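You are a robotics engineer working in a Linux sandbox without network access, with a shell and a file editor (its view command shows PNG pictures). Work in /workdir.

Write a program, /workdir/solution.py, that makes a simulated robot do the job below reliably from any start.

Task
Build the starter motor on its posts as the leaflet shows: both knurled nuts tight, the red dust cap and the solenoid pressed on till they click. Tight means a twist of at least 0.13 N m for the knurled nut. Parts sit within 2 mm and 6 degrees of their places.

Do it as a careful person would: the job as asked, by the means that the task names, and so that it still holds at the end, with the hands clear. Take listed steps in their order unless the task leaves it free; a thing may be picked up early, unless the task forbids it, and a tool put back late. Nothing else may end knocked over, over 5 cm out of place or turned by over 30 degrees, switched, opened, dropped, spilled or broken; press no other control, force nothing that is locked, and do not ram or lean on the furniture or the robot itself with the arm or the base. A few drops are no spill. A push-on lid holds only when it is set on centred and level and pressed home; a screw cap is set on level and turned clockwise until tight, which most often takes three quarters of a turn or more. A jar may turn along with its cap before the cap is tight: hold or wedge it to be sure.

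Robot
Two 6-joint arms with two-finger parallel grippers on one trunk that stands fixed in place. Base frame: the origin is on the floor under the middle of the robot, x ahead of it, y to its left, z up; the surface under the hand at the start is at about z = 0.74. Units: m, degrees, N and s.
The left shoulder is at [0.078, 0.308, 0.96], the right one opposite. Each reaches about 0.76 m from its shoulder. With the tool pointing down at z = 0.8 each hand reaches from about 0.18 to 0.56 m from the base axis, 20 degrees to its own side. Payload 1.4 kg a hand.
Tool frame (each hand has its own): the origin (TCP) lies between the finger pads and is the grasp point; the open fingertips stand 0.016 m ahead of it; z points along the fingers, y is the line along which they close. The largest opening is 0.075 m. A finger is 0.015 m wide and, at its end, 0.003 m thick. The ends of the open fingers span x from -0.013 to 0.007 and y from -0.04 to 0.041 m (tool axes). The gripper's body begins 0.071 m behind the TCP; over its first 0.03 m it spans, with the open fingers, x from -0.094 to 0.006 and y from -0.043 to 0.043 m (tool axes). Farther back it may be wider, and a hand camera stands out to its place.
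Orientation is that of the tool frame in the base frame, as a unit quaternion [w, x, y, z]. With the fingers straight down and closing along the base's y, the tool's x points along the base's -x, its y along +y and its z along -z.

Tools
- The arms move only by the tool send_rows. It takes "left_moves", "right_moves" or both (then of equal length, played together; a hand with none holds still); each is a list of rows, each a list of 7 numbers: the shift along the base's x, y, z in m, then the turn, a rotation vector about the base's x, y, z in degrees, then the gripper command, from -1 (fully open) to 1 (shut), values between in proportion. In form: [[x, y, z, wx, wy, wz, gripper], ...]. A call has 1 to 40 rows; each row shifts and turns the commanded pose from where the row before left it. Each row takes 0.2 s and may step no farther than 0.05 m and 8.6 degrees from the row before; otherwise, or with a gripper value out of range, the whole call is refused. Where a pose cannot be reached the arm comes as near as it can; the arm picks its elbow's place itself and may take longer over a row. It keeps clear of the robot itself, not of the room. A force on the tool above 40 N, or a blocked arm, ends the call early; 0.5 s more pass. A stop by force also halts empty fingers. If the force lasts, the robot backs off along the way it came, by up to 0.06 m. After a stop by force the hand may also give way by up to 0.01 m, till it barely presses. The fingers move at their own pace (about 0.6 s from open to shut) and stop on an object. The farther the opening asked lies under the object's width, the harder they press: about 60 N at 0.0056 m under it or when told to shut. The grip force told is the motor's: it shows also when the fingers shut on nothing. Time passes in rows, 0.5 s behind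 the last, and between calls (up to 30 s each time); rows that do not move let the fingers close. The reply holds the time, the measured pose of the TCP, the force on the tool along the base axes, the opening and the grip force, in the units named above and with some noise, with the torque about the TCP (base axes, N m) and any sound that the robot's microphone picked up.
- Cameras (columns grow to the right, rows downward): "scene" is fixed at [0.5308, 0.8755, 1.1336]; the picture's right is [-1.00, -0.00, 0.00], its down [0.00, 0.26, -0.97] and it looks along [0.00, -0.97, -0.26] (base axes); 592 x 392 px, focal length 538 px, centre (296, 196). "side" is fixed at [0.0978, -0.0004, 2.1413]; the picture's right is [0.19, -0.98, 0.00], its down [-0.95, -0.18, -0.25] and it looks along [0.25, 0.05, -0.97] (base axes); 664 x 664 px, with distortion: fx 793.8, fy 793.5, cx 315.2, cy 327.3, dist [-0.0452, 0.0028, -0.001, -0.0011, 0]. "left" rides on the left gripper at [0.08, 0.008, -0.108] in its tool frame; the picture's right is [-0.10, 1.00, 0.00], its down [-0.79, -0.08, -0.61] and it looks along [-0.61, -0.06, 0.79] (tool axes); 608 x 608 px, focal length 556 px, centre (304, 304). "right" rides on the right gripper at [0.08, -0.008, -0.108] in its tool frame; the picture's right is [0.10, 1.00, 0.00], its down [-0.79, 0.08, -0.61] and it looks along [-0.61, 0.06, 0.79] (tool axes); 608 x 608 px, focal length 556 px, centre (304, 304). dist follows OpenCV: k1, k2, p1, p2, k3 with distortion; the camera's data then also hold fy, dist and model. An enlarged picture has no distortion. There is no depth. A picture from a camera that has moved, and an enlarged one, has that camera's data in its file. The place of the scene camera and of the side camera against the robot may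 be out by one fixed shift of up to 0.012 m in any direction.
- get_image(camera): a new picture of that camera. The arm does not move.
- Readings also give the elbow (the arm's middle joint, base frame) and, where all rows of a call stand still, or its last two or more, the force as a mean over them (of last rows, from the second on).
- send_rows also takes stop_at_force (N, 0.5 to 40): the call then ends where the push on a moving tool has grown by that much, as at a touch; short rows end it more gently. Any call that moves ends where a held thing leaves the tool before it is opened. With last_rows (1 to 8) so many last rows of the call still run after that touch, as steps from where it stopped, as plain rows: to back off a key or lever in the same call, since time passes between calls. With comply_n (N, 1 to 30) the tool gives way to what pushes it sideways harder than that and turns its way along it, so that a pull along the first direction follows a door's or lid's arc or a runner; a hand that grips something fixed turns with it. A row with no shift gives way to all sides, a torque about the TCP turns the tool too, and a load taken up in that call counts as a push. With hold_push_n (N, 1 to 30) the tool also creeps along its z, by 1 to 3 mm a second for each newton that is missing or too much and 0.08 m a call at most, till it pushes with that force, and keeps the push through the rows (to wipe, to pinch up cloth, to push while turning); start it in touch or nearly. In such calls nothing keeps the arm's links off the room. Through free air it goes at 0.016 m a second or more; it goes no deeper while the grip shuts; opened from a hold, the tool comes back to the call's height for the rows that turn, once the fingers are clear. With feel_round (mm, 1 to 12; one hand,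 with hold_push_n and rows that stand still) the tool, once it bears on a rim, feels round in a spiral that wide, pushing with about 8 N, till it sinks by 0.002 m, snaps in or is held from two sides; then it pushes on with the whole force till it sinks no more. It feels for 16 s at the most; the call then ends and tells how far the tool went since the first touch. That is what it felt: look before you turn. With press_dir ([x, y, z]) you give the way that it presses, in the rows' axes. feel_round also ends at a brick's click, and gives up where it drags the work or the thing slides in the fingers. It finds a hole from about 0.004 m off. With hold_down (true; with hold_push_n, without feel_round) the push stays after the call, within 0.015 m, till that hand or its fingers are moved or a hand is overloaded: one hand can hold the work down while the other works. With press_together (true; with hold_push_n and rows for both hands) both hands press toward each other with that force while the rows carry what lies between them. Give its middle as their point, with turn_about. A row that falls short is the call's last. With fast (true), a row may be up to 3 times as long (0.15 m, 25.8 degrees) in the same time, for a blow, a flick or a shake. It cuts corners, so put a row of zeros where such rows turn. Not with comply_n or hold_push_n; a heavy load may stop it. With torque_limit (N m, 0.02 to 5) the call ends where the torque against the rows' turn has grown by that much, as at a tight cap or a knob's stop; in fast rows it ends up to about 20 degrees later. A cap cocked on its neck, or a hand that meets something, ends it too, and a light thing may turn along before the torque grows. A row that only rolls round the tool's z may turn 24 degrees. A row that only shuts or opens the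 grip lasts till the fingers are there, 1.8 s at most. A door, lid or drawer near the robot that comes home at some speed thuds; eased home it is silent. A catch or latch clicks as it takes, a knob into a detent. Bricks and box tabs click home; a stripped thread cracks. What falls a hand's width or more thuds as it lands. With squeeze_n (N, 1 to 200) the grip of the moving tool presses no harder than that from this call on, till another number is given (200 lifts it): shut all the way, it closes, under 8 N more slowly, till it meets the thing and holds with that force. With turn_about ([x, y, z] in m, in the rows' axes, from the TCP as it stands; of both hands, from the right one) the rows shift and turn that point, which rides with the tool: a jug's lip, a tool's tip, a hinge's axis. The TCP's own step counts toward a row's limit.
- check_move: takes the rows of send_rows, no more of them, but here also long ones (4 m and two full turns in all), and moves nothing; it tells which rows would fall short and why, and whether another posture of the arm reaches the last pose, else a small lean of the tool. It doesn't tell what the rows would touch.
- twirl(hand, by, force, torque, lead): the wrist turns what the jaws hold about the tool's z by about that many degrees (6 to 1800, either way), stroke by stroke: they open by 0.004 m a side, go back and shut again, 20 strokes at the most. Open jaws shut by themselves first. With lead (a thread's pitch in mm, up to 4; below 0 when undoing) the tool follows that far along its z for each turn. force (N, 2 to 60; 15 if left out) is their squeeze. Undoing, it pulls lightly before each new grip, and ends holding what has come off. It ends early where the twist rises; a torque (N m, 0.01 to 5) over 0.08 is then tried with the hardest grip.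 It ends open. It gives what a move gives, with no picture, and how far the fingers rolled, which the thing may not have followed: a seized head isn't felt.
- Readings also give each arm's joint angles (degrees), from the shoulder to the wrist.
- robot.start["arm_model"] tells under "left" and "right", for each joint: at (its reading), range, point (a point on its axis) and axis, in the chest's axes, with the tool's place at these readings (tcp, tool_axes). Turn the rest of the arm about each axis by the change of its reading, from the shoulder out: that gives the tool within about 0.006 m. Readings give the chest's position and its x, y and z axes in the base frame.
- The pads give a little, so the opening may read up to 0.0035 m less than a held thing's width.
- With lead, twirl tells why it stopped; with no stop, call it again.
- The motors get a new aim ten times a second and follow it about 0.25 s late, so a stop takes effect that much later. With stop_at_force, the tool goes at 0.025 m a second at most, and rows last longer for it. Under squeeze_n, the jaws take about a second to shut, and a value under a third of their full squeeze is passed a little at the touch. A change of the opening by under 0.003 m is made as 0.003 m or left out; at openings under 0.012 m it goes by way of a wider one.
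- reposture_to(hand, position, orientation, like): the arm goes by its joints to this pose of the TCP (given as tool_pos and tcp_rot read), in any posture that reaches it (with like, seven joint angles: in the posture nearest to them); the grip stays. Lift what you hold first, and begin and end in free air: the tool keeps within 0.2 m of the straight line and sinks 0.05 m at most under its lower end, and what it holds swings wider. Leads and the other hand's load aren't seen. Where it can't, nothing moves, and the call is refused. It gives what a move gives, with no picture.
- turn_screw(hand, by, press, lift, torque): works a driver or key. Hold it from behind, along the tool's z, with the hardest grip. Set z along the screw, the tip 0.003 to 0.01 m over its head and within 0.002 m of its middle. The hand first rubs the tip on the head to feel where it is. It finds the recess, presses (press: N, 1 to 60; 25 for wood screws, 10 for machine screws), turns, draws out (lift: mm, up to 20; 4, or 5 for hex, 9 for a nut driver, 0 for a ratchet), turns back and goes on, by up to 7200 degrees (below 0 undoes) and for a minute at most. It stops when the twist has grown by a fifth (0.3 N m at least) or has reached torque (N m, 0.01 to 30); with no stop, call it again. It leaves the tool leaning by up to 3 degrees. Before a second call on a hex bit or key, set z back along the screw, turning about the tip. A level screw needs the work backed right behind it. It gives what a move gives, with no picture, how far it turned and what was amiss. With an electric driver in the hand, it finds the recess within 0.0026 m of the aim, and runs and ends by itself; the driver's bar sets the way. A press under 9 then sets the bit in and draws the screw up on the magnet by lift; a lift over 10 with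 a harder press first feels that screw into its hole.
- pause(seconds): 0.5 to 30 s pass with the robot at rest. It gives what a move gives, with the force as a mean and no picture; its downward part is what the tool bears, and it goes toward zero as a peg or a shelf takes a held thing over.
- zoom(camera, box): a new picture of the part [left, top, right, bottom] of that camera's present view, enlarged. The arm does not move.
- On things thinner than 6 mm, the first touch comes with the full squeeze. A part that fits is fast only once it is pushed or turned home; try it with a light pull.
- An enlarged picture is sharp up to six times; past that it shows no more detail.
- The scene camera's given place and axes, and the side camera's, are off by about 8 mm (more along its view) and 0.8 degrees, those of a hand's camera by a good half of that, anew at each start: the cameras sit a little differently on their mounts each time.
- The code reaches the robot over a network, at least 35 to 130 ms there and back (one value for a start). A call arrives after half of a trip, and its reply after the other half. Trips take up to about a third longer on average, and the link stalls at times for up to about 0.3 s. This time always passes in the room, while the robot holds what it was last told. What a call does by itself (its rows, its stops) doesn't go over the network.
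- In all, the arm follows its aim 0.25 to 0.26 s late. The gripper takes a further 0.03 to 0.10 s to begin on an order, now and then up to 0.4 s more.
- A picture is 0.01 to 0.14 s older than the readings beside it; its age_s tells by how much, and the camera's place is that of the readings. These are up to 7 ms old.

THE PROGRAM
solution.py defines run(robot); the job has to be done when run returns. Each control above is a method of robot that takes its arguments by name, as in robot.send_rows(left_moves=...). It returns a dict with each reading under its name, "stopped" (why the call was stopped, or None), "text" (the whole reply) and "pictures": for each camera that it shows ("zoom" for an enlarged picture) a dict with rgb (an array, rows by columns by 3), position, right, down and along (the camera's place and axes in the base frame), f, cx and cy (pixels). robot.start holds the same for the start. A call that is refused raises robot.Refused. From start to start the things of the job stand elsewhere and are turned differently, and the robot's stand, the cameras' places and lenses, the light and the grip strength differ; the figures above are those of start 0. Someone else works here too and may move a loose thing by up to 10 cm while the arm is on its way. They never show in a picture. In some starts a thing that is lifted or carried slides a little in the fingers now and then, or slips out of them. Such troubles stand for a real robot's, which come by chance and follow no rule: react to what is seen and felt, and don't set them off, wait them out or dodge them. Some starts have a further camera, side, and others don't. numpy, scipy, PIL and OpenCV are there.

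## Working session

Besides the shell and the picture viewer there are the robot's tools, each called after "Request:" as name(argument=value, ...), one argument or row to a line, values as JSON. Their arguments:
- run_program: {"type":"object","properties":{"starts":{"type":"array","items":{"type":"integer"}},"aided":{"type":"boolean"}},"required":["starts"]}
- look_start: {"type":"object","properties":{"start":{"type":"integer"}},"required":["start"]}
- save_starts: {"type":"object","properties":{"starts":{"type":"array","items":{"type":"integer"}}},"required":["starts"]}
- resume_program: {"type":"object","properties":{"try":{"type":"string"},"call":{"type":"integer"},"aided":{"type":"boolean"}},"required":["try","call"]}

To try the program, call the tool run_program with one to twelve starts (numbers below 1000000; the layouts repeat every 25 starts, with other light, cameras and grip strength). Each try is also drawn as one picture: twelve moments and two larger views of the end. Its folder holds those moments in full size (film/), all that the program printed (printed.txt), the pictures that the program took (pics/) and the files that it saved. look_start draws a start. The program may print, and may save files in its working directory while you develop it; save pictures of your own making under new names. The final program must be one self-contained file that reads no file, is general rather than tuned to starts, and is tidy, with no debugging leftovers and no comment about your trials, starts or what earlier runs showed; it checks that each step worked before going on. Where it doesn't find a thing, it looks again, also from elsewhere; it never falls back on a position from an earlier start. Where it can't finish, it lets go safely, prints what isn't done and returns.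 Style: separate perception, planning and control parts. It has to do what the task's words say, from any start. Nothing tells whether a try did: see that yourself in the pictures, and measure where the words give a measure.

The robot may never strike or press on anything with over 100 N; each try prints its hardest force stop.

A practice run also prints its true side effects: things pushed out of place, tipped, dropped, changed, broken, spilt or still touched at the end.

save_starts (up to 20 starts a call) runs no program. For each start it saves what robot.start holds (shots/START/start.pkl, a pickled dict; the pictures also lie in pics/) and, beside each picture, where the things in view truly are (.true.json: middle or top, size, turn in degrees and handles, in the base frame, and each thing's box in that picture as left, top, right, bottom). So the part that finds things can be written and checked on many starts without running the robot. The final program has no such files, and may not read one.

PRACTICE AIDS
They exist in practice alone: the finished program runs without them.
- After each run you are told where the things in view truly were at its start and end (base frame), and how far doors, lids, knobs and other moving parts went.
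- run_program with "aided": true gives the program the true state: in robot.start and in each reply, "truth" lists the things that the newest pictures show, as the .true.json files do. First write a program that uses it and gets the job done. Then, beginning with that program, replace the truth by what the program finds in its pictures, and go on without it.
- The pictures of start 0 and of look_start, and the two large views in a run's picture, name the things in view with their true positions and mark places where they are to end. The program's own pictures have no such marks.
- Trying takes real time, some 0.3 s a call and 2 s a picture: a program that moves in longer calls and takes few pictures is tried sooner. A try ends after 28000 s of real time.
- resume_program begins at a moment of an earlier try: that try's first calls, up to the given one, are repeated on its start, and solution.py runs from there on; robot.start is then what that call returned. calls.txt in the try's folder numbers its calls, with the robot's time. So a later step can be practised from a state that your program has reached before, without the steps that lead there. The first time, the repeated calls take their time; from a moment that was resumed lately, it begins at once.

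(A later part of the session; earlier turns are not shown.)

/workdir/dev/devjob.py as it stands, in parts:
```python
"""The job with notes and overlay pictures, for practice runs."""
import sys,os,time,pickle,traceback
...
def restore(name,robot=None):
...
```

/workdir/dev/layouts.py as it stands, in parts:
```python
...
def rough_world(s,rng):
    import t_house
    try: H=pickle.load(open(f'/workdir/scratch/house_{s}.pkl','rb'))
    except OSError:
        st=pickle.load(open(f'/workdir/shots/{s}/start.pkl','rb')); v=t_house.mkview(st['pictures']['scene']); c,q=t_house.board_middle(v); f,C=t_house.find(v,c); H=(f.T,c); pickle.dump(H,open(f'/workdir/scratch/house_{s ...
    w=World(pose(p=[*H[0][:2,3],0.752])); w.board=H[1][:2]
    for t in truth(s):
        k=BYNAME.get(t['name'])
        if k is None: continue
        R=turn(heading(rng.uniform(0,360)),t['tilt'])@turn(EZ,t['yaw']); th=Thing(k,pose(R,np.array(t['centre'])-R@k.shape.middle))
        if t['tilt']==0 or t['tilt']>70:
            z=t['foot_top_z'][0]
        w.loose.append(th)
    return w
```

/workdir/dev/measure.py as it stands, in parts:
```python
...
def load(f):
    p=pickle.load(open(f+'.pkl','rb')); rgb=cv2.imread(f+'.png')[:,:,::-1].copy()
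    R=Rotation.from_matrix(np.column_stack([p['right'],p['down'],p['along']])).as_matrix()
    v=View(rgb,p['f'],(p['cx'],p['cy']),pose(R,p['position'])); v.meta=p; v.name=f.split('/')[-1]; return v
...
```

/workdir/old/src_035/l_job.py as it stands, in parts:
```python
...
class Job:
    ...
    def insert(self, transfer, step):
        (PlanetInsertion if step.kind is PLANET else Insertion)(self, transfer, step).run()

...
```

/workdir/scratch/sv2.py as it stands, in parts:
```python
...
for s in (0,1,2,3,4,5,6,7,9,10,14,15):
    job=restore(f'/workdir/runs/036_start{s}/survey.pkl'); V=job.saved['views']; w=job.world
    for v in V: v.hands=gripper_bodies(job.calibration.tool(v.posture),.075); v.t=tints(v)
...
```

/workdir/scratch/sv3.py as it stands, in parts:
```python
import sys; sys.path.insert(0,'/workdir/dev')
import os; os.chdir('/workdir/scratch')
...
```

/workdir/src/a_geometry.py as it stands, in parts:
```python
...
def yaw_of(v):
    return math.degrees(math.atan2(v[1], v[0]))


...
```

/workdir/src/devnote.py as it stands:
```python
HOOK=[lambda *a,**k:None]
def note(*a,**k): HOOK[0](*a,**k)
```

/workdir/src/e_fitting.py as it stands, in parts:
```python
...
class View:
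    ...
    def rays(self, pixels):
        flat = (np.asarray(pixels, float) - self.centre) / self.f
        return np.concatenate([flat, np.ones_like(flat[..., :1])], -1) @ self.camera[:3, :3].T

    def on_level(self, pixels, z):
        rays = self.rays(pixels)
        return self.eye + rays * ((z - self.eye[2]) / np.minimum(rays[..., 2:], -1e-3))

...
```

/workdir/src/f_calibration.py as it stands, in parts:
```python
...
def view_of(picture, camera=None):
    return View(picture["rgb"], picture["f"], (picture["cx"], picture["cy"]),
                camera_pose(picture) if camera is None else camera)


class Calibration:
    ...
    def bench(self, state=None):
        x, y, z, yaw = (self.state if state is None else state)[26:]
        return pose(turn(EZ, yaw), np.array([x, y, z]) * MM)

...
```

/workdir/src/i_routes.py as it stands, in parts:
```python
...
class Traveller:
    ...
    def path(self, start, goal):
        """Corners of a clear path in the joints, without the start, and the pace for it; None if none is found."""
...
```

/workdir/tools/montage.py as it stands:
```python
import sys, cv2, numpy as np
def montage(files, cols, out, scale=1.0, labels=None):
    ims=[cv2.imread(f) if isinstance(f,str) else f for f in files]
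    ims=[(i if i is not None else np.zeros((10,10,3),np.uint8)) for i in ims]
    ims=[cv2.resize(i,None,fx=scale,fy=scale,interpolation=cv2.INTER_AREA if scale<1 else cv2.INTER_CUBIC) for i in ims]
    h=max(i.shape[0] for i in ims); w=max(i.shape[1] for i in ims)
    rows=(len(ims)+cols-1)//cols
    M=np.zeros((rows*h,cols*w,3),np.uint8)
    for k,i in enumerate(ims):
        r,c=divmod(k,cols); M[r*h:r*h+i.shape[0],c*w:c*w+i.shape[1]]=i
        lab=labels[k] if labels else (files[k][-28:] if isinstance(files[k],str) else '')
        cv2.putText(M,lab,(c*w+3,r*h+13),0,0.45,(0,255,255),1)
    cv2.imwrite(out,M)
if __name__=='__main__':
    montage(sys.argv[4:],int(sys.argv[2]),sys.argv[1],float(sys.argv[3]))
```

View /workdir/scratch/m.png

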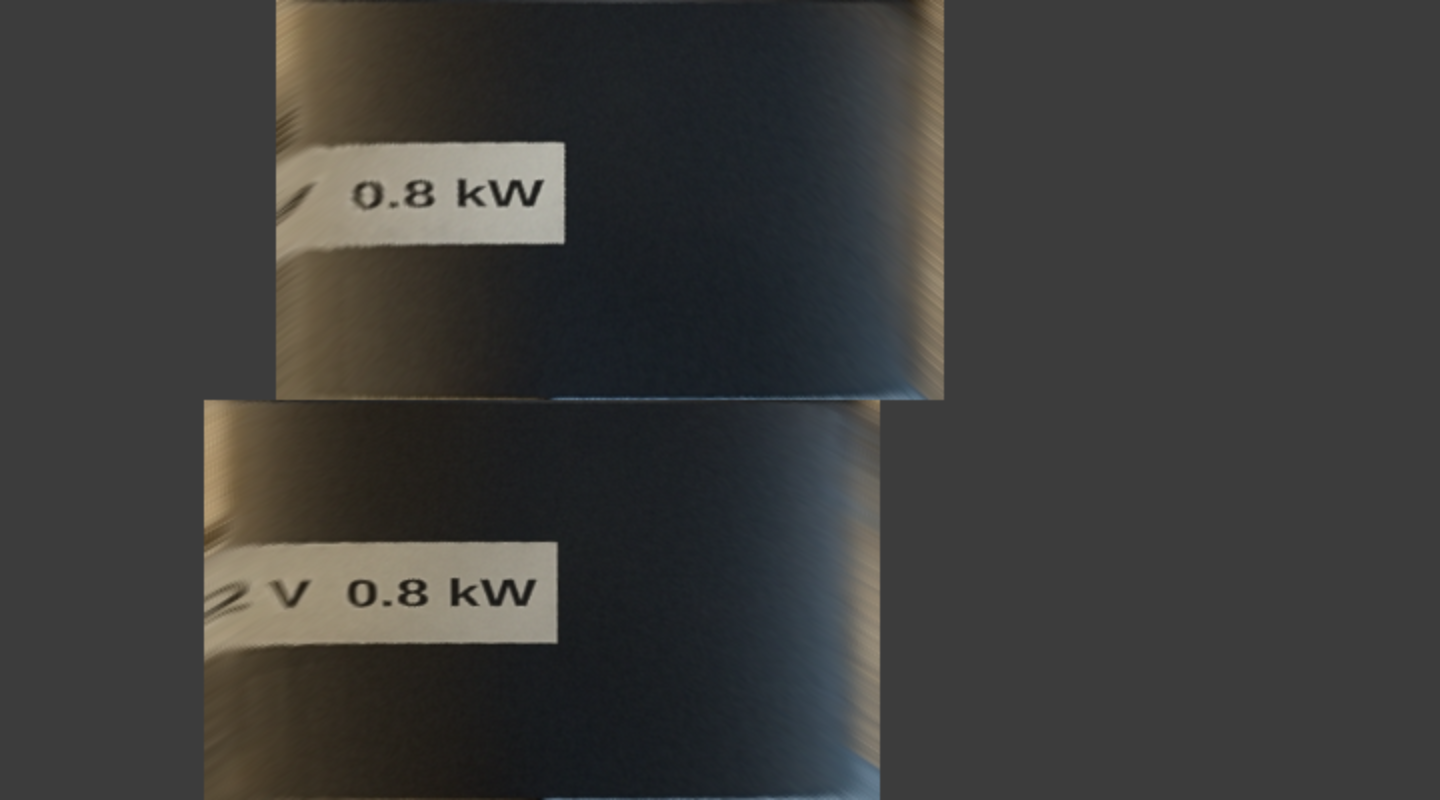

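```bash
cd /workdir && cat > scratch/sv4.py <<'E'
import sys; sys.path.insert(0,'/workdir/dev')
import os; os.chdir('/workdir/scratch')
from devjob import *
# fit the leaflet as a leaning sheet
s=int(sys.argv[1])
job=restore(f'/workdir/runs/036_start{s}/survey.pkl'); V=job.saved['views']; w=job.world
print(w.bench[:3,3],w.board)
ims=[]
for k,v in enumerate(V):
    im=v.rgb[:,:,::-1].copy(); cv2.putText(im,str(k),(5,600),0,1,(0,255,0),2); ims.append(im)
st=pickle.load(open(f'/workdir/shots/{s}/start.pkl','rb')); im=np.zeros((608,608,3),np.uint8); im[:392,:592]=st['pictures']['scene']['rgb'][:,:,::-1]
cv2.imwrite('m.jpg',np.vstack([np.hstack([ims[0],ims[3],ims[2]]),np.hstack([ims[9],ims[15],im])]),[1,90])
E
python3 scratch/sv4.py 14
```

```text
[0.43 0.11 0.75] [0.45 0.07]
```

View /workdir/scratch/m.jpg

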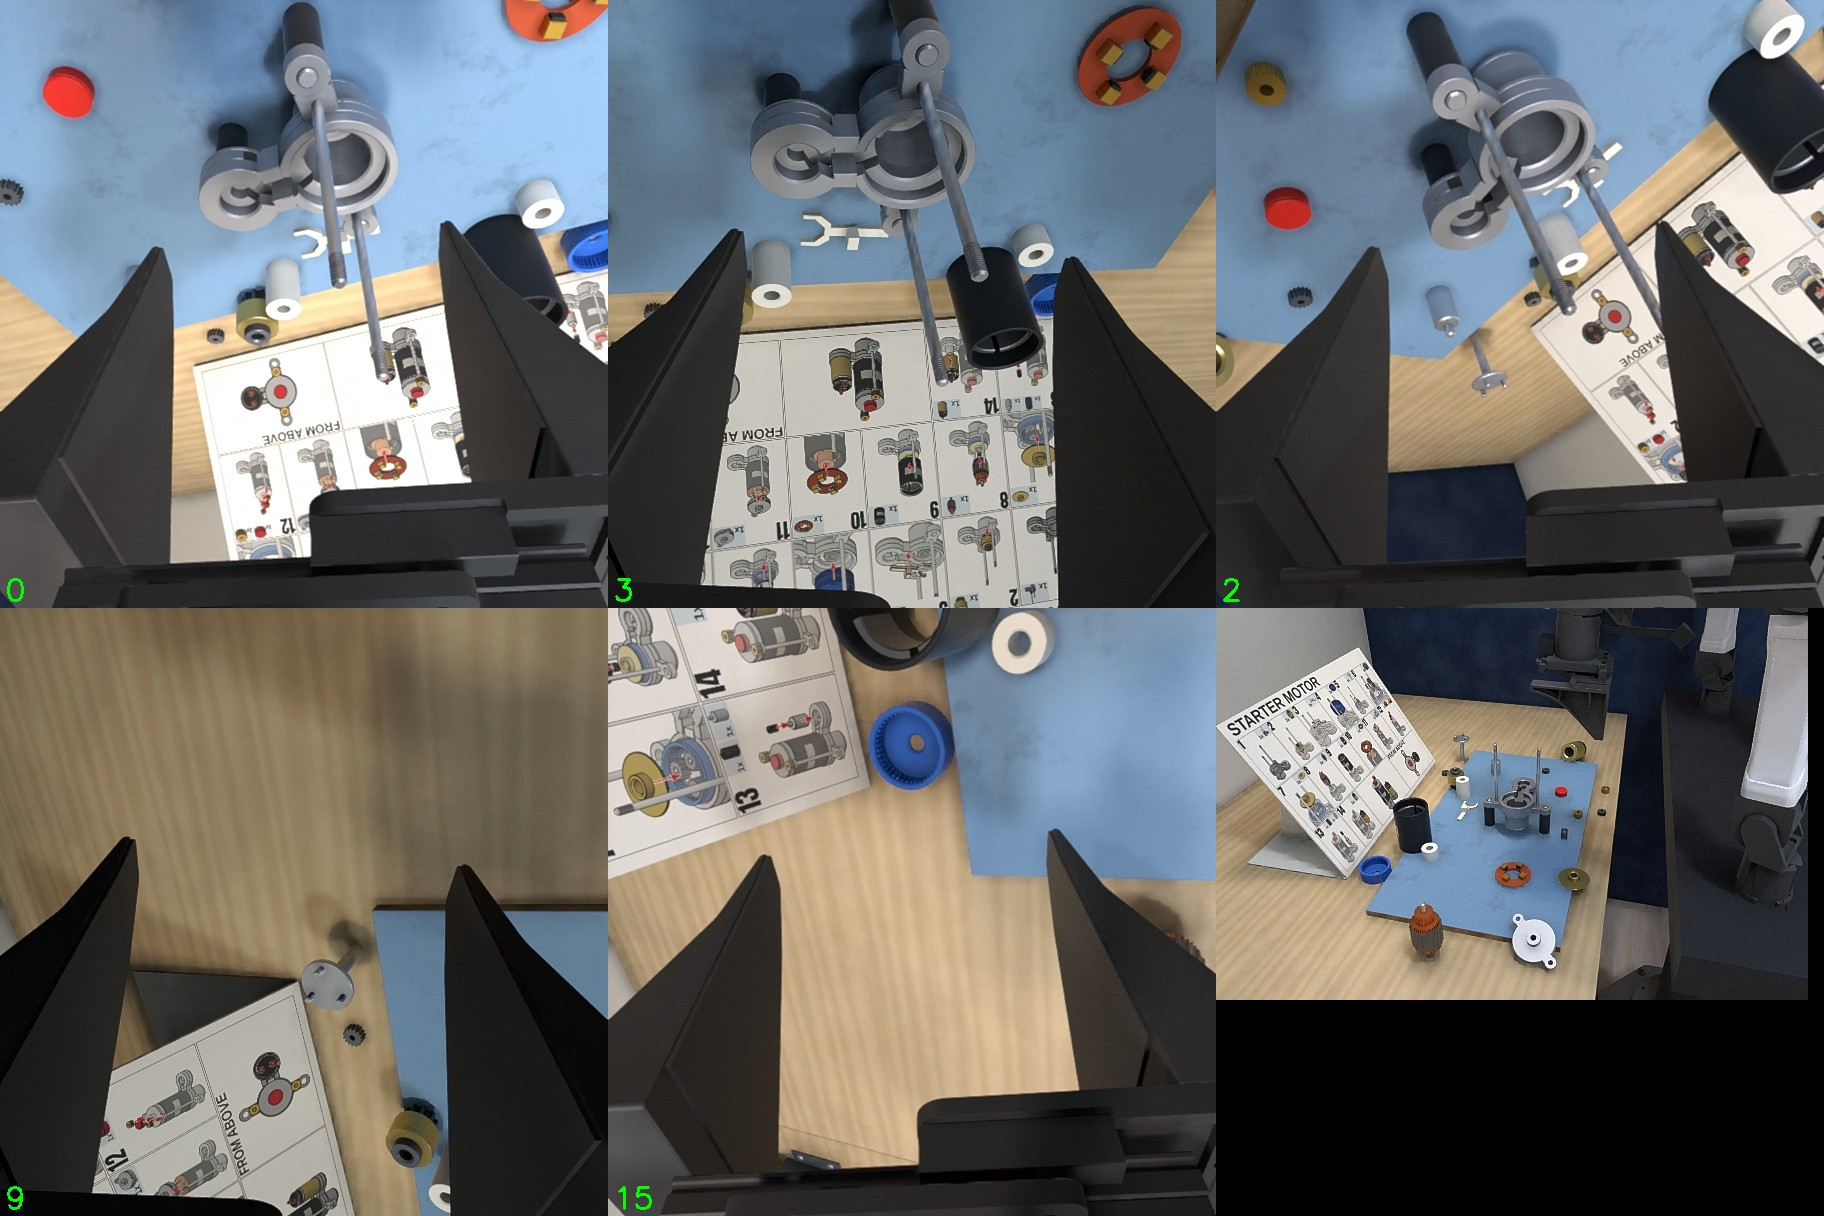

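```bash
cd /workdir && cat > scratch/sv5.py <<'E'
import sys; sys.path.insert(0,'/workdir/dev')
import os; os.chdir('/workdir/scratch')
from devjob import *
np.set_printoptions(precision=4)
job=restore(f'/workdir/runs/036_start14/survey.pkl'); V=job.saved['views']; w=job.world
for k,px in ((0,(195,365)),(2,(1533-1216,325)),(9,(297,375)),(15,(260,179))): print(V[k].on_level(px,w.board_top-.012+.002))
st=pickle.load(open(f'/workdir/shots/14/start.pkl','rb')); sc=view_of(st['pictures']['scene'])
a=sc.on_level((131,270),.742); b=sc.on_level((220,158),.742); print(a,b)
for px,c in (((0,124),a),((149,40),b)):
    r=sc.rays(px); print(sc.eye+r*(c[1]-sc.eye[1])/r[1])
r=V[15].rays((0,262)); c=V[15].on_level((260,179),w.board_top-.01); p=V[15].eye+r*(c[1]-V[15].eye[1])/r[1]; print(p-c, yaw_of((p-c)[[0,2]]))
E
python3 scratch/sv5.py
```

```text
[ 0.6664 -0.1137  0.7419]
[ 0.6796 -0.1255  0.7419]
[ 0.6822 -0.1201  0.7419]
[0.6761 0.3037 0.7419]
[0.6744 0.2905 0.742 ] [ 0.6743 -0.1222  0.742 ]
[0.8371 0.2905 0.9963]
[ 0.8128 -0.1222  1.0143]
[0.0951 0.     0.1437] 56.507212242838776
```

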